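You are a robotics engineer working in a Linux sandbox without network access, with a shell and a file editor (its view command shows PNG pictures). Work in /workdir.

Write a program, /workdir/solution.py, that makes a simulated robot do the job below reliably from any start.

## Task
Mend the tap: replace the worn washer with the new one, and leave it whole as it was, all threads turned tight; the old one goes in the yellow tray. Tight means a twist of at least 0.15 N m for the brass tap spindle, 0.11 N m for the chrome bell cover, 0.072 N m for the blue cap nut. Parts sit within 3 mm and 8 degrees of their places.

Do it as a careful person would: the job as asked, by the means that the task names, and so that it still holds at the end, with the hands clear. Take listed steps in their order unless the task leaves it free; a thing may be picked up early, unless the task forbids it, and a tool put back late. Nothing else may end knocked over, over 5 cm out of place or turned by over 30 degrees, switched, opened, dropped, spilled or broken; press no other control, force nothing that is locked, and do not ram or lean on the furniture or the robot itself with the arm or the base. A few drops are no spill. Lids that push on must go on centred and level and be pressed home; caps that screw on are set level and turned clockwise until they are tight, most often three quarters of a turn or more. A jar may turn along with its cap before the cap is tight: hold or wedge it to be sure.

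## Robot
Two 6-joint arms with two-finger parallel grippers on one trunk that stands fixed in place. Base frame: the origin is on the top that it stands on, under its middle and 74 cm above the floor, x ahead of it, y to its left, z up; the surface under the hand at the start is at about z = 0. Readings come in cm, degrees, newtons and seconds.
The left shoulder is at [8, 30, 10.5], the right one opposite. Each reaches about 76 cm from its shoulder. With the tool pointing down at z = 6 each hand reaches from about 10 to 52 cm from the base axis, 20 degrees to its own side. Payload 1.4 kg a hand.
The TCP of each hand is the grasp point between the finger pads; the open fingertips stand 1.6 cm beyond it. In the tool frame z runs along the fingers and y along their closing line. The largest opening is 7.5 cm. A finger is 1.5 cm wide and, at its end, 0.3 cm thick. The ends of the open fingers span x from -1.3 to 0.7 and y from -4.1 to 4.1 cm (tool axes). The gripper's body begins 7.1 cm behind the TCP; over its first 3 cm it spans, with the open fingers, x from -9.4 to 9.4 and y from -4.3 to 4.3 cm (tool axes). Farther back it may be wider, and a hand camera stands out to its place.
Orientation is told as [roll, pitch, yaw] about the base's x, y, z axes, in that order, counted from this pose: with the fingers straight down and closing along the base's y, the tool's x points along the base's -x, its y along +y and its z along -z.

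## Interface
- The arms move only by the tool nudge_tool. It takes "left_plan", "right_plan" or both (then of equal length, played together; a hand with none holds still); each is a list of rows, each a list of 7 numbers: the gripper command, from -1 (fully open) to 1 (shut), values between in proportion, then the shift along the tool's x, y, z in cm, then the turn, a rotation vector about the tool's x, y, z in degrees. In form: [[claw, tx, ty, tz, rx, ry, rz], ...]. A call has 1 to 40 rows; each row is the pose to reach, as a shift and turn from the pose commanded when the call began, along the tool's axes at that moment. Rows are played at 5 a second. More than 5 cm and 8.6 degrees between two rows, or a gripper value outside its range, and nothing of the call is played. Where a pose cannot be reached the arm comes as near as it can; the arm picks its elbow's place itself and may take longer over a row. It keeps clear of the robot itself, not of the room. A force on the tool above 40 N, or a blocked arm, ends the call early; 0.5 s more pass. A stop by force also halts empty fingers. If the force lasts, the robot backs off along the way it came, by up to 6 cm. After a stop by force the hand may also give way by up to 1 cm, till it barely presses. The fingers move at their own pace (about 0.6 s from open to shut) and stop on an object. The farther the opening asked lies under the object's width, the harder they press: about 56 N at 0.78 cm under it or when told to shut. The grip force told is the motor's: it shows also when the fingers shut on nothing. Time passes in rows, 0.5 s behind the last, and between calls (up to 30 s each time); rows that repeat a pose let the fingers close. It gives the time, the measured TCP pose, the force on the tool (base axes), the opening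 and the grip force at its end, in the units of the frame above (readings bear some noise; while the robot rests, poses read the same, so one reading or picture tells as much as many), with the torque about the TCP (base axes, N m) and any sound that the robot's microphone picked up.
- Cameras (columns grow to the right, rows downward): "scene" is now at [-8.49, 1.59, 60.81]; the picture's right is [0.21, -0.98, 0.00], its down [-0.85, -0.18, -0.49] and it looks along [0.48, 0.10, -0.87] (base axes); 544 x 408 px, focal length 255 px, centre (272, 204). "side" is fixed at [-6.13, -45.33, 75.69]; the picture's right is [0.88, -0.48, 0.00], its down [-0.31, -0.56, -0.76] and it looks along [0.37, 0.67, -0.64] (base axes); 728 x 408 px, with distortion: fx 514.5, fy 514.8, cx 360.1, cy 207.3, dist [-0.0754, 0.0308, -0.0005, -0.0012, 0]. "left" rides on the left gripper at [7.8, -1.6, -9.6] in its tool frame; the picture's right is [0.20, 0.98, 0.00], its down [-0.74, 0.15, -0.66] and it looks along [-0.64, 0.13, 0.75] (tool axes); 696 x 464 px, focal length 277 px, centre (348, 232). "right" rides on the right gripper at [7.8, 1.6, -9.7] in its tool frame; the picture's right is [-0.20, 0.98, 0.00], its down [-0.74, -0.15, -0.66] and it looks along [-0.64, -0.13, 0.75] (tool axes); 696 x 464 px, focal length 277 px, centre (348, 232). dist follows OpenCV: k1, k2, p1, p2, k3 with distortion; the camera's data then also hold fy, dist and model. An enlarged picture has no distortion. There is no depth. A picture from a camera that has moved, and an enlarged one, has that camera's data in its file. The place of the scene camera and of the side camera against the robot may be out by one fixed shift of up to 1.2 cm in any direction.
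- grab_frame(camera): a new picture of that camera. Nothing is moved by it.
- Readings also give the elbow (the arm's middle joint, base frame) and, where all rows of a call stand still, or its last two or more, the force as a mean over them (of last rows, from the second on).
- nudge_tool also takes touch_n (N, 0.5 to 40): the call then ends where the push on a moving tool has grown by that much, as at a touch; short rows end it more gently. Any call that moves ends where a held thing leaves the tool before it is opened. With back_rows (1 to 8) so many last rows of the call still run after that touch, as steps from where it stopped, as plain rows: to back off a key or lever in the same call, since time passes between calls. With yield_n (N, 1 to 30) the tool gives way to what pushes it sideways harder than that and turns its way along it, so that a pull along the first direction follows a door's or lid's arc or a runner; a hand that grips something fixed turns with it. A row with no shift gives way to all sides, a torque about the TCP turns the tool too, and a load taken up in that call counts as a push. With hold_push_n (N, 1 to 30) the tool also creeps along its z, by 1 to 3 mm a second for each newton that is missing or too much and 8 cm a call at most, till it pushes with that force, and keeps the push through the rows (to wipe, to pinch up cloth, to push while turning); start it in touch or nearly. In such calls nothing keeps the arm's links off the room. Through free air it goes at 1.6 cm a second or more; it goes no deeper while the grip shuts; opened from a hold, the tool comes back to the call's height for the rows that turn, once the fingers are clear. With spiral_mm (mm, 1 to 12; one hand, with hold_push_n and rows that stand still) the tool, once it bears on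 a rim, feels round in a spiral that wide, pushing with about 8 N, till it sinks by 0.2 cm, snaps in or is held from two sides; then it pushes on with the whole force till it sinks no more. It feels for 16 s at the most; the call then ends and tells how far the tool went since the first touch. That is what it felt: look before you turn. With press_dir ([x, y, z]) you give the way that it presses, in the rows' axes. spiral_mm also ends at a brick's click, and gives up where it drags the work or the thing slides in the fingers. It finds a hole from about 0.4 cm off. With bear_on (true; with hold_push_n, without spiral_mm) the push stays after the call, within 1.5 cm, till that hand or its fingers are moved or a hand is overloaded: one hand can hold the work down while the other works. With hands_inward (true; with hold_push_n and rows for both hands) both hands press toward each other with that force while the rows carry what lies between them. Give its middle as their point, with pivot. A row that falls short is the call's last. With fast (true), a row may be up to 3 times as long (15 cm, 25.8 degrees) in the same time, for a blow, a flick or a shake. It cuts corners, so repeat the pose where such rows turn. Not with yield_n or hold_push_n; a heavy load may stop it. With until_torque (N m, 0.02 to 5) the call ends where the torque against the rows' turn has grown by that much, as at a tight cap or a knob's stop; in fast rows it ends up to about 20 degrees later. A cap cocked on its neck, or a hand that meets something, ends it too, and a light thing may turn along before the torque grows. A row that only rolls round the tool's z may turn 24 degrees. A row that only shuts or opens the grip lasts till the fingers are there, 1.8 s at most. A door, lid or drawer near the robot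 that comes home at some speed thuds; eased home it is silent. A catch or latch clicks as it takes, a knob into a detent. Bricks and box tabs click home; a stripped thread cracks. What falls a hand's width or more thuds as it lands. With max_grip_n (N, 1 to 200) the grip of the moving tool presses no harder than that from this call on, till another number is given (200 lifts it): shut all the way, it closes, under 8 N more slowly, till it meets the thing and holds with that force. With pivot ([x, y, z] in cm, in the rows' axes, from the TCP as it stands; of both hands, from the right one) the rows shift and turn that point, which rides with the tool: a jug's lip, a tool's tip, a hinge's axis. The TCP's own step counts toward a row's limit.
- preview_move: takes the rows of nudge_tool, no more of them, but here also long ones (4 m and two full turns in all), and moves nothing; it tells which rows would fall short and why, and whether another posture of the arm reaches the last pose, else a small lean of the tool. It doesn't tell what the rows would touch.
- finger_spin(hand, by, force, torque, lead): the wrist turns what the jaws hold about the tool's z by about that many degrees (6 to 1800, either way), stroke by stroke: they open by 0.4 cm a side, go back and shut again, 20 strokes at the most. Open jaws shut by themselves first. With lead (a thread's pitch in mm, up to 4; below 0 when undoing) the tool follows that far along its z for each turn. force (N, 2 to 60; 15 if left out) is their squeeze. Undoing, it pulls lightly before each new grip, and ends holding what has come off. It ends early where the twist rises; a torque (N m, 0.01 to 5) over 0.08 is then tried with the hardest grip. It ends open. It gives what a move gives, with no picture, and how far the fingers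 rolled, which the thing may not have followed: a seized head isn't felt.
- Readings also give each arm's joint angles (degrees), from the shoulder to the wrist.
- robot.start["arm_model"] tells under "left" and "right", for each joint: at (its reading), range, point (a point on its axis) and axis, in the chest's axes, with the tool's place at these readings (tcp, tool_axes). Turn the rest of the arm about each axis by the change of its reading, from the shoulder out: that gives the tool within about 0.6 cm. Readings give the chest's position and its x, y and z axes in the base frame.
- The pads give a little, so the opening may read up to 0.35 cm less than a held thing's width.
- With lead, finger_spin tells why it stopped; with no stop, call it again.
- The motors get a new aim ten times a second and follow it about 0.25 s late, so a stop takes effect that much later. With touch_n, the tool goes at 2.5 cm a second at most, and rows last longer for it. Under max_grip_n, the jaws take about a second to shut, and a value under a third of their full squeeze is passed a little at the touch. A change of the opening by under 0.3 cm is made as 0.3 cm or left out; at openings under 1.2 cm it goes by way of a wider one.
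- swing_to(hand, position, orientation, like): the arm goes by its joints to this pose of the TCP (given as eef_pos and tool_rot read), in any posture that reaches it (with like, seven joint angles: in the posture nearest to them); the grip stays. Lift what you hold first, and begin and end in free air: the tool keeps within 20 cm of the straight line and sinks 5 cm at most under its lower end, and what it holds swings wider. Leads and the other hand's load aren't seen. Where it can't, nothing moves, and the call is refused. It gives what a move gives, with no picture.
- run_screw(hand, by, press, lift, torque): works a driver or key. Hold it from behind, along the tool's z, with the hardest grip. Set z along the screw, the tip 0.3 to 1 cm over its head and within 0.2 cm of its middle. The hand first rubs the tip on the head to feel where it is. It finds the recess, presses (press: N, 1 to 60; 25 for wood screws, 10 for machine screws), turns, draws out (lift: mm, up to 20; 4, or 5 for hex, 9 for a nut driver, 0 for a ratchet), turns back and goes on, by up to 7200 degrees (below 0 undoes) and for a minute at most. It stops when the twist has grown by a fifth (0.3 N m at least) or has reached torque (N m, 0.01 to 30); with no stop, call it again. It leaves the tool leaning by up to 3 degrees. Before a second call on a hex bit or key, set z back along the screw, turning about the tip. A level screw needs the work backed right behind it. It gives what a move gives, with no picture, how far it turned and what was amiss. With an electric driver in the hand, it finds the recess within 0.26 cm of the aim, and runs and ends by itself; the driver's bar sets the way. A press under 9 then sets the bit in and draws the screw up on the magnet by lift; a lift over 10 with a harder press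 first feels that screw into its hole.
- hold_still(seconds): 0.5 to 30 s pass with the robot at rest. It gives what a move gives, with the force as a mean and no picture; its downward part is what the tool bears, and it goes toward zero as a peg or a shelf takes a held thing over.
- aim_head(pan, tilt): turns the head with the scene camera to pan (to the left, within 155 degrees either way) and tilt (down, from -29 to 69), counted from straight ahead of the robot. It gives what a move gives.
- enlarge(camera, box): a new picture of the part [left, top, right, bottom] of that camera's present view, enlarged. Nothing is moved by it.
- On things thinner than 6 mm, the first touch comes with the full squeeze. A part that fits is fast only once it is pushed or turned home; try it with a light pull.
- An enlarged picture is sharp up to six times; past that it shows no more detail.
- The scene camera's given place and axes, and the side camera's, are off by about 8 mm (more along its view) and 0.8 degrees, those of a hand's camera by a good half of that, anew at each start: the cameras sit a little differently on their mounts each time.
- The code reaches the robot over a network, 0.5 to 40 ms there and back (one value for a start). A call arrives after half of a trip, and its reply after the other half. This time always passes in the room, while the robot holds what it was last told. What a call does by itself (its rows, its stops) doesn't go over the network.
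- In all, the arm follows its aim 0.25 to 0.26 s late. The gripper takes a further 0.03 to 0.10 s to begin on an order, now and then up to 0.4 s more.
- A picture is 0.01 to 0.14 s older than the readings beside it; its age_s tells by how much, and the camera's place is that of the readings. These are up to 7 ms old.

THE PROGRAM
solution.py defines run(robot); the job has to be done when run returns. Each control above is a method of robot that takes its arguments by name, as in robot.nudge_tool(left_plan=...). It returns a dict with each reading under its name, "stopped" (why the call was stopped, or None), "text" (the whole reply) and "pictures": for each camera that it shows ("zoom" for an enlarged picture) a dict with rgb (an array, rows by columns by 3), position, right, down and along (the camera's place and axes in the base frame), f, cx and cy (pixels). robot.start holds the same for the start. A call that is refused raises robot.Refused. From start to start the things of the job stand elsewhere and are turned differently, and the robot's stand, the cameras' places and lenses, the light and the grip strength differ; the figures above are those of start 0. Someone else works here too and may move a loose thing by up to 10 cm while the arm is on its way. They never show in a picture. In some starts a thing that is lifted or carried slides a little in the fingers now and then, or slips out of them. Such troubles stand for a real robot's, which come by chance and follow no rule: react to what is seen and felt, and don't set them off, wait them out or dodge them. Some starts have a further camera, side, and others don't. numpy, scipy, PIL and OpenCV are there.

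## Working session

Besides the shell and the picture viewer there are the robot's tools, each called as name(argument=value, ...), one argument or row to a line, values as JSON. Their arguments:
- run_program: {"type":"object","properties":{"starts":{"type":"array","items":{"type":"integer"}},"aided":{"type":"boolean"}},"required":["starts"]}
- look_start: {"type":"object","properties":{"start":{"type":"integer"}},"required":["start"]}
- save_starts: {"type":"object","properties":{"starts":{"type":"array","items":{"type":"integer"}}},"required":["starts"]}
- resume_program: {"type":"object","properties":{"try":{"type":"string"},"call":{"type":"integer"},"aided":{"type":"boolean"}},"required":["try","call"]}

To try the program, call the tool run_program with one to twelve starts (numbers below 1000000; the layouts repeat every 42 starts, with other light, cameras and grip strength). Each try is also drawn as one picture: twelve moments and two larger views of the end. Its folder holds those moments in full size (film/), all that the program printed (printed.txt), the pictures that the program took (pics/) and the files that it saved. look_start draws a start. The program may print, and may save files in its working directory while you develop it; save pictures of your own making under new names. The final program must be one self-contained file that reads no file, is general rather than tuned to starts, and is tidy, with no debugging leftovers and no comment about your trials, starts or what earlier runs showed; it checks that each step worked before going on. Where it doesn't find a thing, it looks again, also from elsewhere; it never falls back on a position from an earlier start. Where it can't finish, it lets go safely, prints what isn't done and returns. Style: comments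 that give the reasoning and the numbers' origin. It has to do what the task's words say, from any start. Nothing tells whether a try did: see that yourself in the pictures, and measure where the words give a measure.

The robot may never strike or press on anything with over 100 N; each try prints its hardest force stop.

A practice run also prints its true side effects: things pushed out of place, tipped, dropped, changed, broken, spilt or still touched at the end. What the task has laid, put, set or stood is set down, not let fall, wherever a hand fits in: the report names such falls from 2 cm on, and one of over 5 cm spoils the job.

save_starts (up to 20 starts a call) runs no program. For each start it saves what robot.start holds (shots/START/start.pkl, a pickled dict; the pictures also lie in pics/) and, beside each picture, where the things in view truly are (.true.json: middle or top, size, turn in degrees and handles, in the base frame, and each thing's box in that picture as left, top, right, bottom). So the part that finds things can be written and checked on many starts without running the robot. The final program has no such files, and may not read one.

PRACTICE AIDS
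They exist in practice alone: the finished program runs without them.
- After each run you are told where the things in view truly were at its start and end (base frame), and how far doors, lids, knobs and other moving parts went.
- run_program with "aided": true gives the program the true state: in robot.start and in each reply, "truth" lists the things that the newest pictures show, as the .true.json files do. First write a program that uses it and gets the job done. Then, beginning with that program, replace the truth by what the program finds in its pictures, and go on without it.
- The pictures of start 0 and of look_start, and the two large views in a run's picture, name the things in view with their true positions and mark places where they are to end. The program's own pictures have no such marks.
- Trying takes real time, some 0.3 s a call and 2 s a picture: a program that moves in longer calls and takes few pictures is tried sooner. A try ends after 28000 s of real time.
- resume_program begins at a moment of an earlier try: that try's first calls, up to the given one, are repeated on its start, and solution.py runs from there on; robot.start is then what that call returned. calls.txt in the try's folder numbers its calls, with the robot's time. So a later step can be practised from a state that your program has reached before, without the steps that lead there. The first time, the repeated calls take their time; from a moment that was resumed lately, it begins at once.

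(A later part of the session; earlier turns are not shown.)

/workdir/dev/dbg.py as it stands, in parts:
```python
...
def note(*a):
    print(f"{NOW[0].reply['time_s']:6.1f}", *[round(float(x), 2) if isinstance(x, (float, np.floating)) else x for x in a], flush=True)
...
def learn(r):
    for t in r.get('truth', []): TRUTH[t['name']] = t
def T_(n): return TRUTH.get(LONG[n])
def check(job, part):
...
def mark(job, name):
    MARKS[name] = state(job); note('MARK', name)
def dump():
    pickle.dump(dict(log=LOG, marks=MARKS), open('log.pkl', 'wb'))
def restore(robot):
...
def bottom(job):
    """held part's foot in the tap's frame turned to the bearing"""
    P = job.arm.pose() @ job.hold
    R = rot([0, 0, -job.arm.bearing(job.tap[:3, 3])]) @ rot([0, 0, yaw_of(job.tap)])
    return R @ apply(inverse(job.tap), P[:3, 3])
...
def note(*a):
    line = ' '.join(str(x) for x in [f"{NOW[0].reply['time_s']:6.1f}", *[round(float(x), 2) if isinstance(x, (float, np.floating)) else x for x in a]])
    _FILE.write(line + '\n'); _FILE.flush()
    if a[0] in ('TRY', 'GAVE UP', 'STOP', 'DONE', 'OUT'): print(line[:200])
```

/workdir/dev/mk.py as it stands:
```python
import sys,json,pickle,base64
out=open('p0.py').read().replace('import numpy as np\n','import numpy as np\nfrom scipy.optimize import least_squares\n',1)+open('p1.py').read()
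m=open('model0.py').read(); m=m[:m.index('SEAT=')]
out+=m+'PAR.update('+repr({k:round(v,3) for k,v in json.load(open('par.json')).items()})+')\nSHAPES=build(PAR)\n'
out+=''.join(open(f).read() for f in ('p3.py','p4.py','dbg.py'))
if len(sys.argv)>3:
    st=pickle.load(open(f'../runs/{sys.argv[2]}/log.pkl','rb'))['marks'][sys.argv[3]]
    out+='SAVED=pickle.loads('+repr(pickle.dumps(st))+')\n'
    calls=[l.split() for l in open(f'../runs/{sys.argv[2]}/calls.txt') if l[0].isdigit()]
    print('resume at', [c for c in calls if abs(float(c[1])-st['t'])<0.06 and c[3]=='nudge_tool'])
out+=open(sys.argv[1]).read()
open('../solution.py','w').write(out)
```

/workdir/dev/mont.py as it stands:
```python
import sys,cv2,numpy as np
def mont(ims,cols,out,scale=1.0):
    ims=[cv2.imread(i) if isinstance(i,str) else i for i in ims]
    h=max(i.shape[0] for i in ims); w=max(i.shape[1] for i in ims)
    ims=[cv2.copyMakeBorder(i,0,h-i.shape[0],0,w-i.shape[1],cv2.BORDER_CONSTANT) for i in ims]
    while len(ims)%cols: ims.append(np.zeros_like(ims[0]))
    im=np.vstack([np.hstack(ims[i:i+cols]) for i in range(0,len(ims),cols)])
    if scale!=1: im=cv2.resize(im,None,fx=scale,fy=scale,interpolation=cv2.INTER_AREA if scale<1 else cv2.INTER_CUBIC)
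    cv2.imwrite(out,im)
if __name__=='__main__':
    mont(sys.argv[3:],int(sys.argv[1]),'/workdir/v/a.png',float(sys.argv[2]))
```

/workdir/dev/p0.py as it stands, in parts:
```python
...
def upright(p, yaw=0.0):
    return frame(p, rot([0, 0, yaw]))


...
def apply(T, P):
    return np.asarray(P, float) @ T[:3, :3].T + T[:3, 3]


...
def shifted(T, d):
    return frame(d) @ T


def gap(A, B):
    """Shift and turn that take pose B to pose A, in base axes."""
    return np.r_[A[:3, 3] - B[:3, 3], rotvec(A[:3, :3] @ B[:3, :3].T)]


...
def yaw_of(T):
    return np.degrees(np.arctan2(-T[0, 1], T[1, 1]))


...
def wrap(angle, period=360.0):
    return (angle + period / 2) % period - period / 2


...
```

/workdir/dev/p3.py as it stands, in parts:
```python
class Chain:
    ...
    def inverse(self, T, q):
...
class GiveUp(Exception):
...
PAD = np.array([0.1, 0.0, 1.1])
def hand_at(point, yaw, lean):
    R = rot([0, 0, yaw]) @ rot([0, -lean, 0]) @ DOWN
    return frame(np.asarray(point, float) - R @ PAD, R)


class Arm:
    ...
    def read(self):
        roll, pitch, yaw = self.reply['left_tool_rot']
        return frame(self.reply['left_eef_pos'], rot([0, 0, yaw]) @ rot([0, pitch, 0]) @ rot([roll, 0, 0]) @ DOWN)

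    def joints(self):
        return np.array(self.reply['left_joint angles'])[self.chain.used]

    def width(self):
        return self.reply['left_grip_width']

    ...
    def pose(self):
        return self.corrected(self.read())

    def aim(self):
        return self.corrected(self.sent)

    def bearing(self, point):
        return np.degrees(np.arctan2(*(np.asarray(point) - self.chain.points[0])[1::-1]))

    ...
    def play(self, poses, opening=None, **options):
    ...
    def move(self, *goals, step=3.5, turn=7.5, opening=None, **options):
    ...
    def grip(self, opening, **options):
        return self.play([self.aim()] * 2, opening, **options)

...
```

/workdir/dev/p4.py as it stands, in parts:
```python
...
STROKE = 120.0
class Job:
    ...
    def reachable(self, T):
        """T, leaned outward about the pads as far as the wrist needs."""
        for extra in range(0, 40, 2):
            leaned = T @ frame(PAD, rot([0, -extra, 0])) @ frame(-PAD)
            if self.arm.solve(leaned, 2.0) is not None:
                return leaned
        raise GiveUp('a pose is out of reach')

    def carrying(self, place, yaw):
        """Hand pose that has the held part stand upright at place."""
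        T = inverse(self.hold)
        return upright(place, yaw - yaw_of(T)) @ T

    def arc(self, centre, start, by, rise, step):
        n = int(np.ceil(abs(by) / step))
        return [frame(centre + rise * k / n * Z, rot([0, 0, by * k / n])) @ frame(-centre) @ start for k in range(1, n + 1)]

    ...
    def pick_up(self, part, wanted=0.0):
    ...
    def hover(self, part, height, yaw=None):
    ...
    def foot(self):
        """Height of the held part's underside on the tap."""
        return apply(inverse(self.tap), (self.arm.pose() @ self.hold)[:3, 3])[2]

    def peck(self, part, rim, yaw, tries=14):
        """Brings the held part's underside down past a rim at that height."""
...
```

resume_program(
  try="runs/013_start4",
  call=231,
  aided=true,
)

```text
start 4: the program ran to its end; ended at 426 s after 80 calls; force stops 0; side effects: canilla spindle is still touched; picture: runs/016_start4/film.png
truly, at the start (base frame, cm): tap in its holder middle [36.2, 3.8, 3.6], turned -130.0 degrees; new washer middle [26.4, 30.1, 2.2], turned -78.0 degrees; chrome cross handle middle [36.3, 3.7, 12.7], turned -130.0 degrees; chrome bell cover middle [36.3, 3.7, 8.6], turned -130.0 degrees; blue cap nut middle [36.3, 3.7, 14.2], turned -130.0 degrees; canilla scrap top [30.8, -16.0, 0.4], turned -54.0 degrees; grey parts tray middle [32.2, 36.5, 0.9], turned -78.0 degrees; yellow tray middle [30.8, -16.0, 0.9], turned -54.0 degrees; tap leaflet middle [58.5, 9.5, 13.3], turned -90.0 degrees
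truly, at the end (base frame, cm): tap in its holder middle [36.2, 3.8, 3.6], turned -130.0 degrees; new washer middle [36.2, 3.7, 7.3], turned -121.0 degrees; chrome cross handle middle [31.3, 37.3, 1.1], turned -28.0 degrees; brass tap spindle middle [36.3, 3.7, 10.8], turned 168.0 degrees; chrome bell cover middle [37.7, 31.5, 2.9], turned -28.0 degrees; blue cap nut middle [24.2, 41.5, 1.4], turned 8.0 degrees; worn washer middle [30.9, -15.5, 2.1], turned -150.0 degrees; canilla scrap top [30.8, -16.0, 0.4], turned -54.0 degrees; yellow tray middle [30.8, -16.0, 0.9], turned -54.0 degrees; tap leaflet middle [58.5, 9.5, 13.3], turned -90.0 degrees; grey parts tray middle [32.2, 36.6, 0.9], turned -78.0 degrees
 384.4 TRY new 0 0 [ 0.06 -0.02  7.46] [ 0.   -0.06  6.98] lag 0.43
 391.0 TRY new -0.15 0 [-0.17  0.04  7.46] [-0.05  0.01  6.49] lag 0.09
 392.5 TRY down [-0.07  0.    5.69] [ 0.06 -0.06  0.58 -0.17 -0.18  0.13]
 424.4 TRY spindle 0 0 [0.01 0.02 9.35] [-0.01  0.04  8.35] lag -0.1
 426.1 TRY down [-0.04  0.09  6.95] [ 0.05  0.13  0.45 -0.11 -0.21  0.39]
```

```bash
cd /workdir/dev; cat > r4.py <<'EOF'
def run(robot):
    job = restore(robot); arm = job.arm
    try:
        part = job.spindle
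        b = arm.bearing(job.tap[:3, 3])
        arm.move(shifted(arm.aim(), 0.15 * Z))
        centre = apply(arm.aim() @ job.hold, [0, 0, part.grip])
        centre[:2] = apply(arm.pose() @ job.hold, [0, 0, part.grip])[:2]
        start = job.arc(centre, arm.aim(), 60, 0, 8)
        arm.play(start); check(job, part)
        start = start[-1]
        for stroke in range(1, 17):
            rows = job.arc(centre, start, -120, -0.05, 8)
            if stroke <= 10:
                s = arm.play(rows + rows[-1:], 0.0, until_torque=0.3)
                note('TRY', stroke, s, gap(arm.pose(), arm.aim()), arm.reply['left_moment'], arm.width(), job.foot()); check(job, part)
            else:
                if stroke == 11: mark(job, 'ten')
                for k in range(0, 15):
                    arm.play(rows[k:k+1] * 2, 0.0)
                    g = gap(arm.pose(), arm.aim())
                    note('step', stroke, k, g, arm.reply['left_moment'], arm.width(), arm.reply['text'][-120:] if 'ound' in arm.reply['text'] else '')
                    if k % 3 == 2 or g[5] > 1.5: check(job, part)
                    if g[5] > 5 or 'crack' in arm.reply['text']: note('TRY', 'end', stroke, k, g); return
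            centre = centre - 0.05 * Z
            rows = rows[-1:] * 2 + job.arc(centre, rows[-1], 120, 0, 24)
            arm.play(rows + rows[-1:] * 3, [part.opening - 0.4] * (len(rows) + 1) + [0.0] * 2, fast=True)
            start = rows[-1]
    except GiveUp as e:
        note('GAVE UP', e)
    finally:
        dump()
EOF
python3 mk.py r4.py 016_start4 'spindle down'; head -5 ../runs/016_start4/calls.txt; tail -3 ../runs/016_start4/calls.txt; grep CHECK ../runs/016_start4/out.txt | cut -c1-200
```

```text
resume at [['310', '426.1', 's', 'nudge_tool']]
1 1.6 s nudge_tool
2 3.7 s nudge_tool
3 3.7 s grab_frame
4 3.7 s enlarge
5 5.9 s nudge_tool
309 424.4 s grab_frame
310 426.1 s nudge_tool
311 426.2 s grab_frame
 374.8    CHECK new mine [-0.1  -0.08  9.18] tilt 0.22 yaw 86.8 true [-0.07  0.07  9.2 ] tilt 1 yaw 9.0 holder [36.2, 3.8] -130.0
 377.3    CHECK new mine [-0.02  0.02  9.31] tilt 0.09 yaw 86.76 true [0.07 0.07 9.2 ] tilt 1 yaw 9.0 holder [36.2, 3.8] -130.0
 392.5    CHECK new mine [-0.13  0.01  7.37] tilt 0.25 yaw 87.07 true [0.  0.  7.3] tilt 1 yaw 9.0 holder [36.2, 3.8] -130.0
 395.7    CHECK new mine [-0.06  0.01  7.23] tilt 0.52 yaw 0.0 true [0.  0.  7.3] tilt 0 yaw 9.0 holder [36.2, 3.8] -130.0
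 406.8    CHECK spindle mine [-19.22  28.19   6.61] tilt 0.3 yaw 111.54 true [-19.11  28.22   6.7 ] tilt 1 yaw -8.0 holder [36.2, 3.8] -130.0
 414.0    CHECK spindle mine [-0.05 -0.02 13.35] tilt 0.31 yaw 56.97 true [-0.01 -0.14 13.4 ] tilt 1 yaw -62.0 holder [36.2, 3.8] -130.0
 417.3    CHECK spindle mine [-0.01  0.1  13.18] tilt 0.05 yaw 58.63 true [ 0.07 -0.07 13.2 ] tilt 1 yaw -62.0 holder [36.2, 3.8] -130.0
 424.4    CHECK spindle mine [-0.09  0.06 12.15] tilt 0.1 yaw 58.1 true [ 0.   0.  12.2] tilt 1 yaw -62.0 holder [36.2, 3.8] -130.0
 426.1    CHECK spindle mine [-0.13  0.1  10.75] tilt 0.41 yaw 58.13 true [ 0.   0.  10.8] tilt 0 yaw -62.0 holder [36.2, 3.8] -130.0
```

resume_program(
  try="runs/016_start4",
  call=310,
  aided=true,
)

```text
start 4: the program crashed; ended at 430 s after 5 calls; force stops 0; side effects: canilla spindle is still touched; picture: runs/017_start4/film.png
truly, at the start (base frame, cm): tap in its holder middle [36.2, 3.8, 3.6], turned -130.0 degrees; new washer middle [26.4, 30.1, 2.2], turned -78.0 degrees; chrome cross handle middle [36.3, 3.7, 12.7], turned -130.0 degrees; chrome bell cover middle [36.3, 3.7, 8.6], turned -130.0 degrees; blue cap nut middle [36.3, 3.7, 14.2], turned -130.0 degrees; canilla scrap top [30.8, -16.0, 0.4], turned -54.0 degrees; grey parts tray middle [32.2, 36.5, 0.9], turned -78.0 degrees; yellow tray middle [30.8, -16.0, 0.9], turned -54.0 degrees; tap leaflet middle [58.5, 9.5, 13.3], turned -90.0 degrees
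truly, at the end (base frame, cm): tap in its holder middle [36.2, 3.8, 3.6], turned -130.0 degrees; new washer middle [36.2, 3.7, 7.3], turned -121.0 degrees; chrome cross handle middle [31.3, 37.3, 1.1], turned -28.0 degrees; brass tap spindle middle [36.3, 3.7, 10.8], turned 168.0 degrees; chrome bell cover middle [37.7, 31.5, 2.9], turned -28.0 degrees; blue cap nut middle [24.2, 41.5, 1.4], turned 8.0 degrees; worn washer middle [30.9, -15.5, 2.1], turned -150.0 degrees; canilla scrap top [30.8, -16.0, 0.4], turned -54.0 degrees; yellow tray middle [30.8, -16.0, 0.9], turned -54.0 degrees; tap leaflet middle [58.5, 9.5, 13.3], turned -90.0 degrees; grey parts tray middle [32.2, 36.6, 0.9], turned -78.0 degrees
 429.7 STOP stopped in row 8 (left hand): the held thing left the tool; the commanded pose is now the measured one
Traceback (most recent call last):
  File "solution.py", line 875, in run
    s = arm.play(rows + rows[-1:], 0.0, until_torque=0.3)
  File "solution.py", line 457, in play
    self.reply = self.robot.nudge_tool(left_plan=rows, **options)
                 ~~~~~~~~~~~~~~~~~~~~~^^^^^^^^^^^^^^^^^^^^^^^^^^^
Refused: row 1 steps farther than a row can; nothing moved
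```

```bash
cd /workdir; cat runs/017_start4/out.txt | cut -c1-250; tail -8 runs/017_start4/calls.txt; ls runs/017_start4 runs/017_start4/pics | tail -20
```

```text
 429.7 STOP stopped in row 8 (left hand): the held thing left the tool; the commanded pose is now the measured one
 429.7    CHECK spindle mine [ 0.67  1.31 10.92] tilt 3.4 yaw 118.1 true [ 0.   0.  10.8] tilt 0 yaw -62.0 holder [36.2, 3.8] -130.0
307 422.9 s nudge_tool
308 424.4 s nudge_tool
309 424.4 s grab_frame
310 426.1 s nudge_tool
311 426.2 s grab_frame
312 427.1 s nudge_tool
313 429.7 s nudge_tool
314 429.7 s grab_frame
runs/017_start4:
calls.txt
film
film.png
log.pkl
out.txt
pics
printed.txt
solution.py

runs/017_start4/pics:
356_scene.json
356_scene.png
359_left.json
359_left.png
```

```bash
cd /workdir; ls runs/016_start4/pics | tail -8; python3 dev/mont.py 2 0.9 $(ls runs/016_start4/pics/*left.png | tail -1) runs/017_start4/pics/359_left.png; ls runs/017_start4/film | head -20
```

```text
347_left.json
347_left.png
348_zoom.json
348_zoom.png
353_left.json
353_left.png
355_left.json
355_left.png
00_369s.png
01_369s.png
02_388s.png
03_388s.png
04_388s.png
05_411s.png
06_411s.png
07_426s.png
08_426s.png
09_426s.png
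10_430s.png
11_430s.png
```

View /workdir/v/a.png

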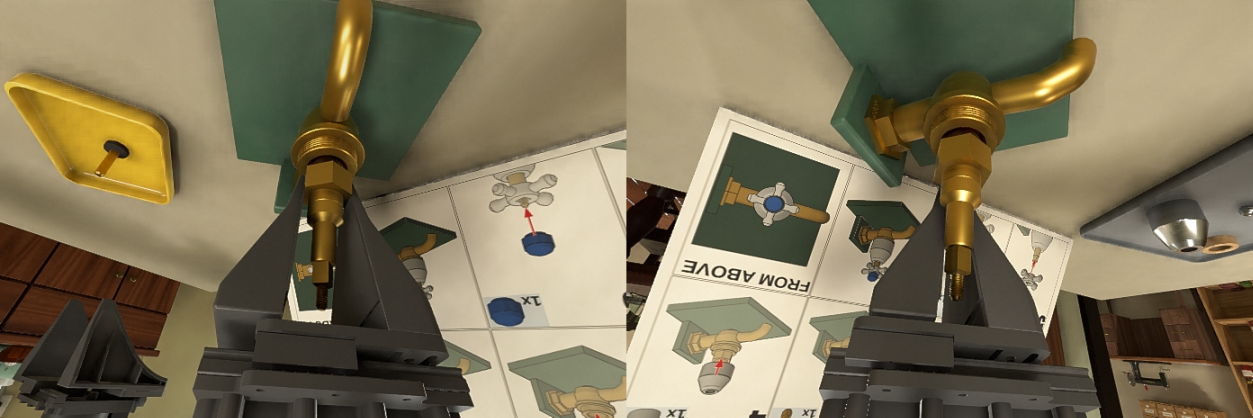

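```bash
cd /workdir/dev; cat > r4.py <<'EOF'
def run(robot):
    job = restore(robot); arm = job.arm
    try:
        part = job.spindle
        b = arm.bearing(job.tap[:3, 3])
        arm.move(shifted(arm.aim(), 0.15 * Z))
        centre = apply(arm.aim() @ job.hold, [0, 0, part.grip])
        centre[:2] = apply(arm.pose() @ job.hold, [0, 0, part.grip])[:2]
        note('TRY', arm.width(), arm.reply['left_grasp_force'], arm.reply['left_moment'], apply(inverse(arm.pose()), centre))
        for by in (-24, 48):
          for T in job.arc(centre, arm.aim(), by, 0, 3):
            arm.play([T, T])
            learn(robot.grab_frame(camera='left'))
            note('TRY', gap(arm.pose(), arm.aim()), arm.width(), arm.reply['left_moment'], arm.reply['left_contact_force'], T_('spindle')['yaw'])
    except GiveUp as e:
        note('GAVE UP', e)
    finally:
        dump()
EOF
python3 mk.py r4.py 016_start4 'spindle down'
```

```text
resume at [['310', '426.1', 's', 'nudge_tool']]
```

resume_program(
  try="runs/016_start4",
  call=310,
  aided=true,
)

```text
start 4: the program ran to its end; ended at 450 s after 50 calls; force stops 0; side effects: canilla spindle is still touched; picture: runs/018_start4/film.png
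truly, at the start (base frame, cm): tap in its holder middle [36.2, 3.8, 3.6], turned -130.0 degrees; new washer middle [26.4, 30.1, 2.2], turned -78.0 degrees; chrome cross handle middle [36.3, 3.7, 12.7], turned -130.0 degrees; chrome bell cover middle [36.3, 3.7, 8.6], turned -130.0 degrees; blue cap nut middle [36.3, 3.7, 14.2], turned -130.0 degrees; canilla scrap top [30.8, -16.0, 0.4], turned -54.0 degrees; grey parts tray middle [32.2, 36.5, 0.9], turned -78.0 degrees; yellow tray middle [30.8, -16.0, 0.9], turned -54.0 degrees; tap leaflet middle [58.5, 9.5, 13.3], turned -90.0 degrees
truly, at the end (base frame, cm): tap in its holder middle [36.2, 3.8, 3.6], turned -130.0 degrees; new washer middle [36.2, 3.7, 7.3], turned -121.0 degrees; chrome cross handle middle [31.3, 37.3, 1.1], turned -28.0 degrees; brass tap spindle middle [36.3, 3.7, 10.8], turned -169.0 degrees; chrome bell cover middle [37.7, 31.5, 2.9], turned -28.0 degrees; blue cap nut middle [24.2, 41.5, 1.4], turned 8.0 degrees; worn washer middle [30.9, -15.5, 2.1], turned -150.0 degrees; canilla scrap top [30.8, -16.0, 0.4], turned -54.0 degrees; yellow tray middle [30.8, -16.0, 0.9], turned -54.0 degrees; tap leaflet middle [58.5, 9.5, 13.3], turned -90.0 degrees; grey parts tray middle [32.2, 36.6, 0.9], turned -78.0 degrees
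 427.1 TRY 2.37 24.1 [0.08, 0.06, 0.0] [0.36 0.02 1.08]
 428.0 TRY [ 0.05  0.1   0.32 -0.   -0.08  0.35] 2.37 [-0.05, -0.12, 0.06] [-0.4, -0.2, 1.2] 165.0
 428.9 TRY [ 0.07  0.12  0.28 -0.05 -0.1   0.41] 2.37 [0.02, -0.09, 0.07] [-0.2, -0.6, 3.9] 162.0
 429.9 TRY [ 0.06  0.09  0.29 -0.08 -0.14  0.67] 2.37 [0.02, 0.03, 0.11] [-2.3, 1.2, 0.7] 159.0
 430.8 TRY [ 0.07  0.09  0.29 -0.15 -0.16  0.64] 2.37 [0.15, 0.03, 0.08] [-1.8, 0.1, 2.2] 156.0
 431.8 TRY [ 0.06  0.06  0.3  -0.06 -0.09  0.49] 2.37 [0.0, -0.05, 0.05] [-1.3, 0.5, 2.0] 153.0
 432.7 TRY [ 0.05  0.07  0.31 -0.13 -0.12  0.56] 2.37 [0.08, 0.09, 0.07] [0.4, -0.8, 1.0] 150.0
 433.6 TRY [ 0.04  0.04  0.33 -0.21 -0.17  0.72] 2.37 [0.01, 0.0, 0.06] [2.3, -2.1, 2.9] 147.0
 434.6 TRY [ 0.07  0.06  0.31 -0.31 -0.21  0.78] 2.37 [0.05, 0.12, 0.01] [0.3, 0.4, 2.7] 144.0
 435.5 TRY [ 0.01  0.03  0.31 -0.28 -0.35 -0.22] 2.37 [0.04, 0.12, -0.07] [0.7, -0.1, 2.4] 146.0
 436.4 TRY [-0.03  0.03  0.29 -0.19 -0.3  -0.58] 2.37 [0.0, -0.07, -0.1] [-0.9, 1.4, 0.2] 149.0
 437.4 TRY [ 0.05  0.09  0.3  -0.37 -0.19 -0.4 ] 2.37 [0.13, -0.09, -0.06] [1.2, -1.8, 2.4] 152.0
 438.3 TRY [ 0.05  0.1   0.3  -0.3  -0.16 -0.56] 2.37 [0.12, -0.17, -0.05] [-0.7, -0.3, 1.6] 155.0
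 439.3 TRY [ 0.02  0.07  0.3  -0.18 -0.22 -0.6 ] 2.37 [0.06, -0.14, -0.05] [-0.7, 1.3, 0.9] 158.0
 440.2 TRY [ 0.02  0.1   0.3  -0.27 -0.18 -0.78] 2.37 [-0.01, -0.2, -0.07] [-1.7, 0.2, 0.5] 161.0
 441.1 TRY [ 0.03  0.12  0.3  -0.27 -0.11 -0.57] 2.37 [0.05, -0.17, -0.04] [-1.6, 1.8, 0.9] 164.0
 442.1 TRY [ 0.01  0.1   0.31 -0.16 -0.17 -0.61] 2.37 [0.05, -0.12, -0.02] [-0.7, 0.5, 1.8] 167.0
 443.0 TRY [-0.01  0.08  0.3  -0.17 -0.13 -0.2 ] 2.37 [0.0, -0.01, 0.02] [-0.8, 0.5, -0.2] 170.0
 443.9 TRY [ 0.02  0.08  0.31 -0.22 -0.2  -0.46] 2.37 [0.04, 0.03, -0.05] [0.3, -0.1, 2.0] 173.0
 444.9 TRY [ 0.01  0.08  0.31 -0.19 -0.23 -0.32] 2.37 [0.03, 0.0, -0.05] [-0.7, 0.1, 2.0] 176.0
 445.8 TRY [ 0.01  0.1   0.31 -0.26 -0.19 -0.51] 2.37 [0.0, -0.03, -0.05] [-1.8, 0.3, 0.9] 179.0
 446.8 TRY [-0.01  0.1   0.31 -0.25 -0.22 -0.67] 2.37 [0.04, -0.03, -0.06] [-1.3, 0.5, 0.9] -178.0
 447.7 TRY [-0.02  0.11  0.31 -0.32 -0.22 -0.56] 2.37 [-0.01, -0.01, -0.05] [-1.1, 0.0, 0.0] -175.0
 448.6 TRY [-0.04  0.11  0.31 -0.26 -0.2  -0.32] 2.37 [0.05, -0.02, -0.02] [-1.4, 1.2, 0.2] -172.0
 449.6 TRY [-0.04  0.11  0.33 -0.35 -0.23 -0.4 ] 2.37 [0.03, 0.02, -0.04] [0.8, -1.7, 2.5] -169.0
```

```bash
cd /workdir/dev; cat > r4.py <<'EOF'
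def run(robot):
    job = restore(robot); arm = job.arm
    try:
        part = job.spindle
        b = arm.bearing(job.tap[:3, 3])
        arm.move(shifted(arm.aim(), 0.15 * Z))
        centre = apply(arm.aim() @ job.hold, [0, 0, part.grip])
        centre[:2] = apply(arm.pose() @ job.hold, [0, 0, part.grip])[:2]
        rows = job.arc(centre, arm.aim(), 60, 0, 8)
        for k in range(0, 8, 2):
            arm.play(rows[k:k + 2])
            learn(robot.grab_frame(camera='left'))
            note('TRY', gap(arm.pose(), arm.aim()), arm.width(), arm.reply['left_moment'], arm.reply['left_contact_force'], T_('spindle')['yaw'], arm.joints())
    except GiveUp as e:
        note('GAVE UP', e)
    finally:
        dump()
EOF
python3 mk.py r4.py 016_start4 'spindle down'
```

```text
resume at [['310', '426.1', 's', 'nudge_tool']]
```

resume_program(
  try="runs/016_start4",
  call=310,
  aided=true,
)

```text
start 4: the program ran to its end; ended at 433 s after 10 calls; force stops 0; side effects: canilla spindle is still touched; picture: runs/019_start4/film.png
truly, at the start (base frame, cm): tap in its holder middle [36.2, 3.8, 3.6], turned -130.0 degrees; new washer middle [26.4, 30.1, 2.2], turned -78.0 degrees; chrome cross handle middle [36.3, 3.7, 12.7], turned -130.0 degrees; chrome bell cover middle [36.3, 3.7, 8.6], turned -130.0 degrees; blue cap nut middle [36.3, 3.7, 14.2], turned -130.0 degrees; canilla scrap top [30.8, -16.0, 0.4], turned -54.0 degrees; grey parts tray middle [32.2, 36.5, 0.9], turned -78.0 degrees; yellow tray middle [30.8, -16.0, 0.9], turned -54.0 degrees; tap leaflet middle [58.5, 9.5, 13.3], turned -90.0 degrees
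truly, at the end (base frame, cm): tap in its holder middle [36.2, 3.8, 3.6], turned -130.0 degrees; new washer middle [36.2, 3.7, 7.3], turned -121.0 degrees; chrome cross handle middle [31.3, 37.3, 1.1], turned -28.0 degrees; brass tap spindle middle [36.3, 3.7, 10.8], turned 171.0 degrees; chrome bell cover middle [37.7, 31.5, 2.9], turned -28.0 degrees; blue cap nut middle [24.2, 41.5, 1.4], turned 8.0 degrees; worn washer middle [30.9, -15.5, 2.1], turned -150.0 degrees; canilla scrap top [30.8, -16.0, 0.4], turned -54.0 degrees; yellow tray middle [30.8, -16.0, 0.9], turned -54.0 degrees; tap leaflet middle [58.5, 9.5, 13.3], turned -90.0 degrees; grey parts tray middle [32.2, 36.6, 0.9], turned -78.0 degrees
 428.2 TRY [ 0.12  0.07  0.31 -0.07 -0.31 -3.15] 2.44 [-0.07, 0.06, -0.53] [-2.3, 3.3, -0.9] 171.0 [42.5 21.9 83.7 54.8 93.5  9. ]
 429.6 TRY [ 0.39 -0.06  0.34 -0.35 -0.97 -2.26] 2.59 [-0.07, 0.02, -0.35] [-0.2, 0.7, -0.2] 171.0 [42.6 22.4 83.  55.7 97.8 24.4]
 431.7 STOP stopped in row 2 (left hand): the held thing left the tool; the commanded pose is now the measured one
 431.7 TRY [0. 0. 0. 0. 0. 0.] 0.59 [0.15, -0.1, 0.06] [-0.7, 0.3, -0.4] 160.0 [ 42.1  23.2  81.3  57.4 103.3  41. ]
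 432.7 TRY [ 1.31  0.33  0.55 -0.05 -3.21 -0.25] 0.59 [-0.09, 0.13, -0.16] [2.5, 2.0, 1.2] 171.0 [ 42.   23.8  80.3  61.1 105.7  55.5]
```

```bash
cd /workdir/dev; cat > r4.py <<'EOF'
def run(robot):
    job = restore(robot); arm = job.arm
    try:
        part = job.spindle
        b = arm.bearing(job.tap[:3, 3])
        arm.move(shifted(arm.aim(), 0.15 * Z))
        centre = apply(arm.aim() @ job.hold, [0, 0, part.grip])
        centre[:2] = apply(arm.pose() @ job.hold, [0, 0, part.grip])[:2]
        start = arm.aim()
        for stroke in range(1, 17):
            by = 60 if stroke == 1 else 120
            rows = job.arc(centre, start, -by, -0.05, 8)
            if stroke <= 12:
                s = arm.play(rows + rows[-1:], 0.0, until_torque=0.3)
                note('TRY', stroke, s, gap(arm.pose(), arm.aim()), arm.reply['left_moment'], arm.width(), job.foot()); check(job, part)
                if s: return
            else:
                if stroke == 13: mark(job, 'twelve')
                for T in job.arc(centre, start, -by, -0.05, 4):
                    arm.play([T, T], 0.0)
                    g = gap(arm.pose(), arm.aim())
                    learn(robot.grab_frame(camera='left'))
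                    note('step', stroke, g, arm.reply['left_moment'], arm.width(), T_('spindle')['yaw'], T_('spindle')['centre'][2], T_('tap')['yaw'], arm.reply['text'][-120:] if 'ound' in arm.reply['text'] else '')
                    if g[5] > 5 or 'crack' in arm.reply['text']: note('TRY', 'end', stroke, g); return
            centre = centre - 0.05 * Z
            rows = rows[-1:] * 2 + job.arc(centre, rows[-1], 120, 0, 24)
            arm.play(rows + rows[-1:] * 3, [part.opening - 0.4] * (len(rows) + 1) + [0.0] * 2, fast=True)
            start = rows[-1]
    except GiveUp as e:
        note('GAVE UP', e)
    finally:
        dump()
EOF
python3 mk.py r4.py 016_start4 'spindle down'
```

```text
resume at [['310', '426.1', 's', 'nudge_tool']]
```

resume_program(
  try="runs/016_start4",
  call=310,
  aided=true,
)

```text
start 4: the program ran to its end; ended at 656 s after 282 calls; force stops 0; side effects: canilla body is still touched; picture: runs/020_start4/film.png
truly, at the start (base frame, cm): tap in its holder middle [36.2, 3.8, 3.6], turned -130.0 degrees; new washer middle [26.4, 30.1, 2.2], turned -78.0 degrees; chrome cross handle middle [36.3, 3.7, 12.7], turned -130.0 degrees; chrome bell cover middle [36.3, 3.7, 8.6], turned -130.0 degrees; blue cap nut middle [36.3, 3.7, 14.2], turned -130.0 degrees; canilla scrap top [30.8, -16.0, 0.4], turned -54.0 degrees; grey parts tray middle [32.2, 36.5, 0.9], turned -78.0 degrees; yellow tray middle [30.8, -16.0, 0.9], turned -54.0 degrees; tap leaflet middle [58.5, 9.5, 13.3], turned -90.0 degrees
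truly, at the end (base frame, cm): tap in its holder middle [36.2, 3.8, 3.6], turned -130.0 degrees; new washer middle [36.2, 3.7, 7.3], turned -122.0 degrees; chrome cross handle middle [31.3, 37.3, 1.1], turned -28.0 degrees; brass tap spindle middle [36.3, 3.7, 10.2], turned 167.0 degrees; chrome bell cover middle [37.7, 31.5, 2.9], turned -28.0 degrees; blue cap nut middle [24.2, 41.5, 1.4], turned 8.0 degrees; worn washer middle [30.9, -15.5, 2.1], turned -150.0 degrees; canilla scrap top [30.8, -16.0, 0.4], turned -54.0 degrees; yellow tray middle [30.8, -16.0, 0.9], turned -54.0 degrees; tap leaflet middle [58.5, 9.5, 13.3], turned -90.0 degrees; grey parts tray middle [32.2, 36.6, 0.9], turned -78.0 degrees
 429.4 TRY 1 None [ 0.09 -0.02  0.33 -0.64 -0.27  0.57] [0.14, 0.17, 0.06] 2.37 6.93
 436.7 TRY 2 None [ 0.03 -0.36  0.14 -1.11 -0.14  0.5 ] [0.14, 0.23, 0.09] 2.37 6.69
 444.0 TRY 3 None [ 0.05 -0.23  0.15 -0.63 -0.17  0.15] [0.03, -0.1, 0.06] 2.37 6.65
 451.2 TRY 4 None [ 0.05 -0.28  0.15 -1.03 -0.16  0.4 ] [0.13, 0.12, 0.02] 2.37 6.59
 458.5 TRY 5 None [ 0.04 -0.25 -0.   -0.57  0.01  0.29] [-0.03, -0.16, 0.02] 2.35 6.4
 466.2 TRY 6 None [ 0.02 -0.27  0.09 -0.96 -0.27  0.32] [0.13, 0.16, 0.06] 2.35 6.44
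 473.5 TRY 7 None [ 0.06 -0.24  0.17 -0.49 -0.11  0.31] [-0.1, -0.09, 0.07] 2.37 6.47
 480.7 TRY 8 None [ 0.06 -0.23  0.1  -0.6  -0.18  0.54] [0.12, 0.06, 0.0] 2.37 6.35
 488.2 TRY 9 None [ 0.04 -0.19  0.16 -0.61 -0.18  0.44] [-0.02, -0.07, 0.1] 2.37 6.36
 496.3 TRY 10 None [ 0.02 -0.37  0.17 -1.27 -0.11  1.11] [0.1, 0.09, 0.15] 2.37 6.32
 503.7 TRY 11 None [ 0.06 -0.22  0.18 -0.75 -0.05  0.93] [-0.08, -0.01, 0.1] 2.37 6.28
 513.4 TRY 12 None [-0.02 -0.28  0.22 -0.67 -0.18  0.95] [0.04, 0.1, 0.09] 2.35 6.27
 519.8 STOP stopped in row 2 (left hand): the held thing left the tool; the commanded pose is now the measured one
 538.2 STOP stopped in row 2 (left hand): the held thing left the tool; the commanded pose is now the measured one
 555.1 STOP stopped in row 2 (left hand): the held thing left the tool; the commanded pose is now the measured one
 561.6 STOP stopped in row 2 (left hand): the held thing left the tool; the commanded pose is now the measured one
 566.9 STOP stopped in row 2 (left hand): the held thing left the tool; the commanded pose is now the measured one
 595.9 STOP stopped in row 2 (left hand): the held thing left the tool; the commanded pose is now the measured one
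 615.0 STOP stopped in row 2 (left hand): the held thing left the tool; the commanded pose is now the measured one
 632.1 STOP stopped in row 2 (left hand): the held thing left the tool; the commanded pose is now the measured one
 637.7 STOP stopped in row 2 (left hand): the held thing left the tool; the commanded pose is now the measured one
```

```bash
cd /workdir; grep -v CHECK runs/020_start4/out.txt | sed -n '13,50p' | cut -c1-150; grep CHECK runs/020_start4/out.txt | cut -c1-150
```

```text
 516.5 MARK twelve
 517.5 step 13 [0.04 0.16 0.17 0.21 0.24 0.24] [0.0, -0.01, 0.03] 3.22 -131.0 10.2 -130.0 
 518.4 step 13 [ 0.06  0.12  0.18  0.32 -0.02  1.28] [0.04, 0.02, 0.13] 3.23 -131.0 10.2 -130.0 
 519.8 STOP stopped in row 2 (left hand): the held thing left the tool; the commanded pose is now the measured one
 519.8 step 13 [0. 0. 0. 0. 0. 0.] [0.03, 0.06, -0.03] 2.46 -133.0 10.2 -130.0 
 521.3 step 13 [ 0.3   0.06  0.27 -0.01 -0.78  0.76] [0.21, 0.06, 0.05] 2.42 -139.0 10.2 -130.0 
 522.2 step 13 [ 0.34  0.03  0.27  0.11 -0.74  0.98] [-0.01, -0.01, 0.09] 2.39 -144.0 10.2 -130.0 
 523.1 step 13 [ 0.31 -0.01  0.27  0.02 -0.81  1.23] [0.0, -0.05, 0.03] 2.39 -148.0 10.2 -130.0 
 524.1 step 13 [ 0.33 -0.05  0.27 -0.09 -0.77  1.09] [0.06, -0.02, 0.07] 2.39 -153.0 10.2 -130.0 
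 525.0 step 13 [ 0.33 -0.09  0.27 -0.27 -0.91  0.74] [0.19, 0.01, 0.07] 2.39 -157.0 10.2 -130.0 
 526.0 step 13 [ 0.36 -0.11  0.27 -0.33 -1.02  0.93] [0.12, 0.02, 0.05] 2.38 -161.0 10.2 -130.0 
 526.9 step 13 [ 0.36 -0.16  0.26 -0.38 -1.04  1.22] [0.0, -0.07, 0.07] 2.38 -165.0 10.2 -130.0 
 527.8 step 13 [ 0.37 -0.2   0.28 -0.55 -1.    1.08] [0.07, -0.02, 0.11] 2.38 -169.0 10.2 -130.0 
 528.8 step 13 [ 0.4  -0.2   0.26 -0.52 -0.87  1.38] [0.01, -0.07, 0.12] 2.38 -173.0 10.2 -130.0 
 529.7 step 13 [ 0.36 -0.23  0.27 -0.6  -0.92  1.67] [0.15, -0.03, 0.2] 2.38 -176.0 10.2 -130.0 
 530.6 step 13 [ 0.37 -0.24  0.26 -0.71 -0.83  2.04] [0.11, -0.08, 0.23] 2.38 -180.0 10.2 -130.0 
 531.5 step 13 [ 0.39 -0.26  0.28 -0.78 -0.8   1.93] [0.04, -0.08, 0.18] 2.38 176.0 10.2 -130.0 
 532.5 step 13 [ 0.3  -0.38  0.25 -0.82 -0.8   2.23] [0.11, -0.02, 0.24] 2.38 172.0 10.2 -130.0 
 533.4 step 13 [ 0.33 -0.37  0.26 -1.06 -0.91  2.42] [0.11, 0.01, 0.32] 2.39 169.0 10.2 -130.0 
 534.4 step 13 [ 0.35 -0.43  0.29 -1.21 -1.02  2.35] [0.18, 0.0, 0.36] 2.41 168.0 10.2 -130.0 
 535.3 step 13 [ 0.43 -0.48  0.26 -1.47 -1.02  1.86] [0.08, -0.11, 0.29] 2.44 168.0 10.2 -130.0 
 536.2 step 13 [ 0.44 -0.59  0.29 -1.68 -1.11  1.69] [0.01, -0.1, 0.25] 2.44 168.0 10.2 -130.0 
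 538.2 STOP stopped in row 2 (left hand): the held thing left the tool; the commanded pose is now the measured one
 538.2 step 13 [0. 0. 0. 0. 0. 0.] [-0.09, 0.0, -0.06] 0.62 168.0 10.2 -130.0 
 539.2 step 13 [ 0.66 -1.47  0.51 -3.45 -1.76  0.57] [0.03, 0.02, 0.15] 0.62 168.0 10.2 -130.0 
 540.6 step 13 [ 0.52 -1.53  0.54 -3.36 -1.49 -0.13] [0.09, -0.07, 0.03] 0.57 168.0 10.2 -130.0 
 541.5 step 13 [ 0.45 -1.61  0.53 -3.52 -1.35  0.07] [0.11, -0.02, 0.1] 0.57 168.0 10.2 -130.0 
 542.5 step 13 [ 0.35 -1.65  0.54 -3.58 -1.38  0.03] [0.11, -0.02, 0.09] 0.56 168.0 10.2 -130.0 
 543.9 step 13 [ 0.22 -1.69  0.54 -3.82 -1.28 -0.63] [0.16, -0.04, 0.06] 0.5 168.0 10.2 -130.0 
 544.8 step 13 [ 0.12 -1.75  0.53 -3.91 -1.16 -0.33] [0.16, -0.04, 0.04] 0.48 168.0 10.2 -130.0 
 546.3 step 13 [-0.1  -1.99  0.61 -4.13 -0.56 -1.34] [0.16, -0.03, 0.01] 0.1 168.0 10.2 -130.0 
 547.7 step 13 [-0.22 -1.99  0.56 -4.16 -0.29 -0.7 ] [0.18, -0.05, 0.11] 0.1 168.0 10.2 -130.0 
 548.6 step 13 [-0.3  -2.    0.58 -4.21 -0.23  0.29] [0.14, -0.05, 0.24] 0.08 168.0 10.2 -130.0 
 552.7 step 14 [0.04 0.13 0.15 0.19 0.01 0.61] [0.01, -0.03, 0.13] 3.22 168.0 10.2 -130.0 
 553.6 step 14 [0.01 0.12 0.2  0.1  0.16 1.14] [0.07, 0.01, 0.18] 3.23 168.0 10.2 -130.0 
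 555.1 STOP stopped in row 2 (left hand): the held thing left the tool; the commanded pose is now the measured one
 555.1 step 14 [0. 0. 0. 0. 0. 0.] [0.12, 0.06, 0.05] 2.51 168.0 10.2 -130.0 
 556.1 step 14 [ 0.12  0.12  0.32 -0.06 -0.12  1.87] [0.18, 0.08, 0.39] 2.53 168.0 10.2 -130.0 
 429.4    CHECK spindle mine [-0.13  0.06 10.73] tilt 0.84 yaw -1.69 true [ 0.   0.  10.8] tilt 0 yaw -122.0 holder [36.2, 3.8] -130.0
 436.7    CHECK spindle mine [ 0.05 -0.22 10.49] tilt 1.29 yaw -1.75 true [ 0.   0.  10.7] tilt 0 yaw 118.0 holder [36.2, 3.8] -130.0
 444.0    CHECK spindle mine [-0.01 -0.12 10.45] tilt 0.8 yaw -2.11 true [ 0.   0.  10.7] tilt 0 yaw -3.0 holder [36.2, 3.8] -130.0
 451.2    CHECK spindle mine [ 0.01 -0.15 10.4 ] tilt 1.2 yaw -1.86 true [ 0.   0.  10.6] tilt 0 yaw -123.0 holder [36.2, 3.8] -130.0
 458.5    CHECK spindle mine [-0.01 -0.14 10.2 ] tilt 0.74 yaw -1.97 true [ 0.   0.  10.6] tilt 0 yaw 117.0 holder [36.2, 3.8] -130.0
 466.2    CHECK spindle mine [-0.02 -0.16 10.24] tilt 1.15 yaw -1.94 true [ 0.   0.  10.5] tilt 0 yaw -2.0 holder [36.2, 3.8] -130.0
 473.5    CHECK spindle mine [ 0.   -0.12 10.27] tilt 0.67 yaw -1.95 true [ 0.   0.  10.5] tilt 0 yaw -122.0 holder [36.2, 3.8] -130.0
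 480.7    CHECK spindle mine [-0.01 -0.11 10.15] tilt 0.78 yaw -1.72 true [ 0.   0.  10.4] tilt 0 yaw 117.0 holder [36.2, 3.8] -130.0
 488.2    CHECK spindle mine [-0.05 -0.1  10.16] tilt 0.79 yaw -1.82 true [ 0.   0.  10.4] tilt 0 yaw -2.0 holder [36.2, 3.8] -130.0
 496.3    CHECK spindle mine [ 0.05 -0.23 10.12] tilt 1.45 yaw -1.14 true [ 0.   0.  10.3] tilt 0 yaw -122.0 holder [36.2, 3.8] -130.0
 503.7    CHECK spindle mine [-0.02 -0.1  10.08] tilt 0.93 yaw -1.33 true [ 0.   0.  10.3] tilt 0 yaw 118.0 holder [36.2, 3.8] -130.0
 513.4    CHECK spindle mine [-0.03 -0.21 10.07] tilt 0.85 yaw -1.31 true [ 0.   0.  10.2] tilt 0 yaw -1.0 holder [36.2, 3.8] -130.0
```

```bash
cd /workdir/dev; python3 - <<'EOF'
s=open('p4.py').read()
i=s.index('\nPECKS = ')
new='''
    def screw(self, part):
        arm = self.arm
        b = arm.bearing(self.tap[:3, 3])
        start = arm.aim()
        centre = apply(arm.pose() @ self.hold, [0, 0, part.grip])
        rise = part.pitch * STROKE / 360
        turned = 0.0
        for stroke in range(1, int(part.turns / STROKE * 1.5)):
            quick = 1 < stroke and stroke * STROKE < part.turns - 2.5 * STROKE
            by = STROKE if stroke > 1 else wrap(yaw_of(start) - b) + STROKE / 2
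            rows = self.arc(centre, start, -by, -rise, 20 if quick else 6)
            stopped = arm.play(rows + rows[-1:], 0.0, fast=quick, until_torque=0.5 if quick else part.tight + 0.08)
            turned += wrap(yaw_of(start) - yaw_of(arm.pose()) - 60) + 60
            note('TRY', part.name, stroke, turned, gap(arm.pose(), rows[-1]), arm.reply['left_moment'], arm.width()); check(self, part)
            if stopped:
                return
            if stroke == 1:
                before = arm.pose()[2, 3]
                arm.move(shifted(rows[-1], (before - rows[-1][2, 3] + 0.5) * Z))
                note('TRY', 'pull', arm.pose()[2, 3] - before); check(self, part)
                if arm.pose()[2, 3] - before > 0.25:
                    raise GiveUp('not caught')
                centre = apply(self.tap, [0, 0, part.seat + part.grip + part.pitch * part.turns / 360])
                rows = [hand_at(centre - rise * Z, b - STROKE / 2, self.lean)]
            if stroke == int(part.turns / STROKE) - 2: mark(self, 'near ' + part.name)
            centre = centre - rise * Z
            rows = rows[-1:] * 2 + self.arc(centre, rows[-1], STROKE, 0, 24)
            arm.play(rows + rows[-1:] * 3, [part.opening - 0.4] * (len(rows) + 1) + [0.0] * 2, fast=True)
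            start = rows[-1]
        raise GiveUp(f'the {part.name} does not get tight')

    def leave(self, part):
        arm = self.arm
        arm.grip(part.opening)
        part.on_tap = inverse(self.tap) @ arm.pose() @ self.hold
        part.on_tap, self.held = upright([0, 0, part.seat], yaw_of(part.on_tap)), None
        centre = apply(arm.aim(), PAD)
        arm.move(self.reachable(shifted(arm.aim(), (self.top() + 1.8 - centre[2]) * Z)), step=2.0)

    def top(self):
        return max([7.1] + [p.seat + p.shape.height for p in self.parts if p.on_tap is not None])
'''
open('p4.py','w').write(s[:i]+new+s[i:])
EOF
cat > r5.py <<'EOF'
def run(robot):
    job = restore(robot); arm = job.arm
    try:
        part = job.spindle
        b = arm.bearing(job.tap[:3, 3])
        arm.move(shifted(arm.aim(), 2.5 * Z))
        job.hover(part, 9.5, b + 40)
        job.peck(part, 9.0, b + 40)
        arm.move(shifted(arm.aim(), (6.55 - job.foot()) * Z), step=0.4); note('TRY', 'down', bottom(job), gap(arm.pose(), arm.aim())); check(job, part)
        job.screw(part); mark(job, 'tight spindle'); job.leave(part); check(job, part)
        part = job.bell
        job.pick_up(part); job.hover(part, 14.4, b + 40); mark(job, 'hover bell')
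        for z in (12, 10, 8.5, 7.5, 6.2):
            arm.move(job.carrying(apply(job.tap, [0, 0, z]), b + 40), step=0.5); note('TRY', 'down', bottom(job), gap(arm.pose(), arm.aim())); check(job, part)
        job.screw(part); mark(job, 'tight bell'); job.leave(part); check(job, part)
        part = job.handle
        job.pick_up(part); job.hover(part, 14.4, b); mark(job, 'hover handle')
    except GiveUp as e:
        note('GAVE UP', e)
    finally:
        dump()
EOF
python3 mk.py r5.py 016_start4 'spindle down'
```

```text
resume at [['310', '426.1', 's', 'nudge_tool']]
```

resume_program(
  try="runs/016_start4",
  call=310,
  aided=true,
)

```text
start 4: the program ran to its end; ended at 640 s after 166 calls; force stops 0; side effects: canilla handle is still touched; picture: runs/021_start4/film.png
truly, at the start (base frame, cm): tap in its holder middle [36.2, 3.8, 3.6], turned -130.0 degrees; new washer middle [26.4, 30.1, 2.2], turned -78.0 degrees; chrome cross handle middle [36.3, 3.7, 12.7], turned -130.0 degrees; chrome bell cover middle [36.3, 3.7, 8.6], turned -130.0 degrees; blue cap nut middle [36.3, 3.7, 14.2], turned -130.0 degrees; canilla scrap top [30.8, -16.0, 0.4], turned -54.0 degrees; grey parts tray middle [32.2, 36.5, 0.9], turned -78.0 degrees; yellow tray middle [30.8, -16.0, 0.9], turned -54.0 degrees; tap leaflet middle [58.5, 9.5, 13.3], turned -90.0 degrees
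truly, at the end (base frame, cm): tap in its holder middle [36.2, 3.8, 3.6], turned -130.0 degrees; new washer middle [36.2, 3.7, 7.3], turned -121.0 degrees; chrome cross handle middle [36.4, 3.6, 15.0], turned -87.0 degrees; brass tap spindle middle [36.3, 3.7, 10.2], turned -146.0 degrees; chrome bell cover middle [36.3, 3.7, 8.6], turned -32.0 degrees; blue cap nut middle [24.2, 41.5, 1.4], turned 8.0 degrees; worn washer middle [30.9, -15.5, 2.1], turned -150.0 degrees; canilla scrap top [30.8, -16.0, 0.4], turned -54.0 degrees; yellow tray middle [30.8, -16.0, 0.9], turned -54.0 degrees; tap leaflet middle [58.5, 9.5, 13.3], turned -90.0 degrees; grey parts tray middle [32.2, 36.6, 0.9], turned -78.0 degrees
le 3 337.79 [-0.04 -0.24  0.1  -0.8  -0.08  0.62] [0.07, 0.15, 0.01] 2.34
 465.9 TRY spindle 4 457.44 [-0.05 -0.31  0.12 -0.84 -0.16  0.35] [0.1, 0.18, 0.1] 2.35
 471.4 TRY spindle 5 577.04 [-0.04 -0.18  0.16 -0.52 -0.15  0.4 ] [0.0, 0.02, 0.05] 2.34
 477.3 TRY spindle 6 696.74 [-0.04 -0.25  0.07 -0.43 -0.18  0.29] [0.1, 0.09, 0.03] 2.35
 482.8 TRY spindle 7 816.15 [-0.04 -0.21  0.07 -0.68 -0.41  0.59] [0.09, 0.19, 0.07] 2.34
 488.2 TRY spindle 8 935.96 [-0.04 -0.23  0.11 -0.71  0.01  0.19] [0.0, 0.02, 0.04] 2.34
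 493.8 TRY spindle 9 1055.58 [-0.02 -0.24  0.09 -0.6  -0.03  0.38] [0.05, -0.19, 0.05] 2.34
 502.1 TRY spindle 10 1175.18 [-0.04 -0.19  0.16 -0.62 -0.12  0.41] [0.05, 0.16, 0.01] 2.34
 510.4 TRY spindle 11 1294.82 [-0.02 -0.16  0.13 -0.21 -0.14  0.35] [-0.1, -0.28, 0.1] 2.35
 518.7 TRY spindle 12 1414.04 [-0.04 -0.19  0.21 -0.67 -0.02  0.78] [0.1, 0.01, 0.11] 2.34
 523.7 STOP stopped in row 3 (left hand): the torque grew by the amount asked; the commanded pose is now the measured one
 523.7 TRY spindle 13 1427.59 [  0.02  -0.13   0.24  -0.37  -0.13 106.45] [-0.01, -0.03, -0.16] 2.35
 548.0 TRY down [ 0.   -0.1  11.71] [-0.05 -0.09 -0.29  0.38  0.53  0.41]
 549.7 TRY down [ 0.   -0.06  9.78] [-0.01 -0.07 -0.22  0.48  0.73  0.44]
 551.3 TRY down [-0.06 -0.15  8.3 ] [-0.12 -0.09 -0.2   0.49  0.73  0.44]
 552.6 TRY down [-0.06 -0.15  7.62] [-0.12 -0.08  0.12  0.49  0.73  0.44]
 553.9 TRY down [-0.19 -0.1   6.61] [-0.19  0.04  0.41  0.38  0.53  0.51]
 558.9 TRY bell 1 98.64 [ 0.04  0.05  0.4   0.19 -0.7   1.22] [0.15, 0.28, 0.04] 4.33
 559.8 TRY pull 0.05
 565.0 TRY bell 2 217.78 [-0.15  0.06  0.1   0.97 -0.18  0.86] [-0.08, -0.42, 0.08] 4.3
 570.5 TRY bell 3 337.27 [-0.18 -0.04  0.06  0.54 -0.16  0.51] [-0.11, -0.4, 0.04] 4.33
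 575.7 TRY bell 4 456.52 [-0.2  -0.11  0.13  0.34 -0.21  0.75] [-0.04, -0.11, 0.05] 4.3
 581.0 TRY bell 5 575.77 [-0.18 -0.06  0.12  0.61 -0.38  0.76] [0.05, -0.18, 0.04] 4.3
 586.4 TRY bell 6 694.83 [-0.17  0.    0.19  0.54 -0.26  0.94] [0.09, -0.11, 0.07] 4.33
 594.7 TRY bell 7 813.92 [-0.16  0.    0.14  0.66 -0.2   0.9 ] [-0.02, -0.16, 0.02] 4.3
 603.0 TRY bell 8 932.69 [-0.16  0.05  0.03  0.55 -0.27  1.24] [0.18, 0.07, 0.04] 4.3
 611.4 TRY bell 9 1051.54 [-0.15 -0.04  0.02  0.82 -0.05  1.14] [-0.01, -0.45, 0.12] 4.33
 617.3 STOP stopped in row 5 (left hand): the torque grew by the amount asked; the commanded pose is now the measured one
 617.3 TRY bell 10 1072.71 [-0.38 -0.21  0.21  0.69 -0.25 98.84] [0.1, 0.09, -0.21] 4.31
```

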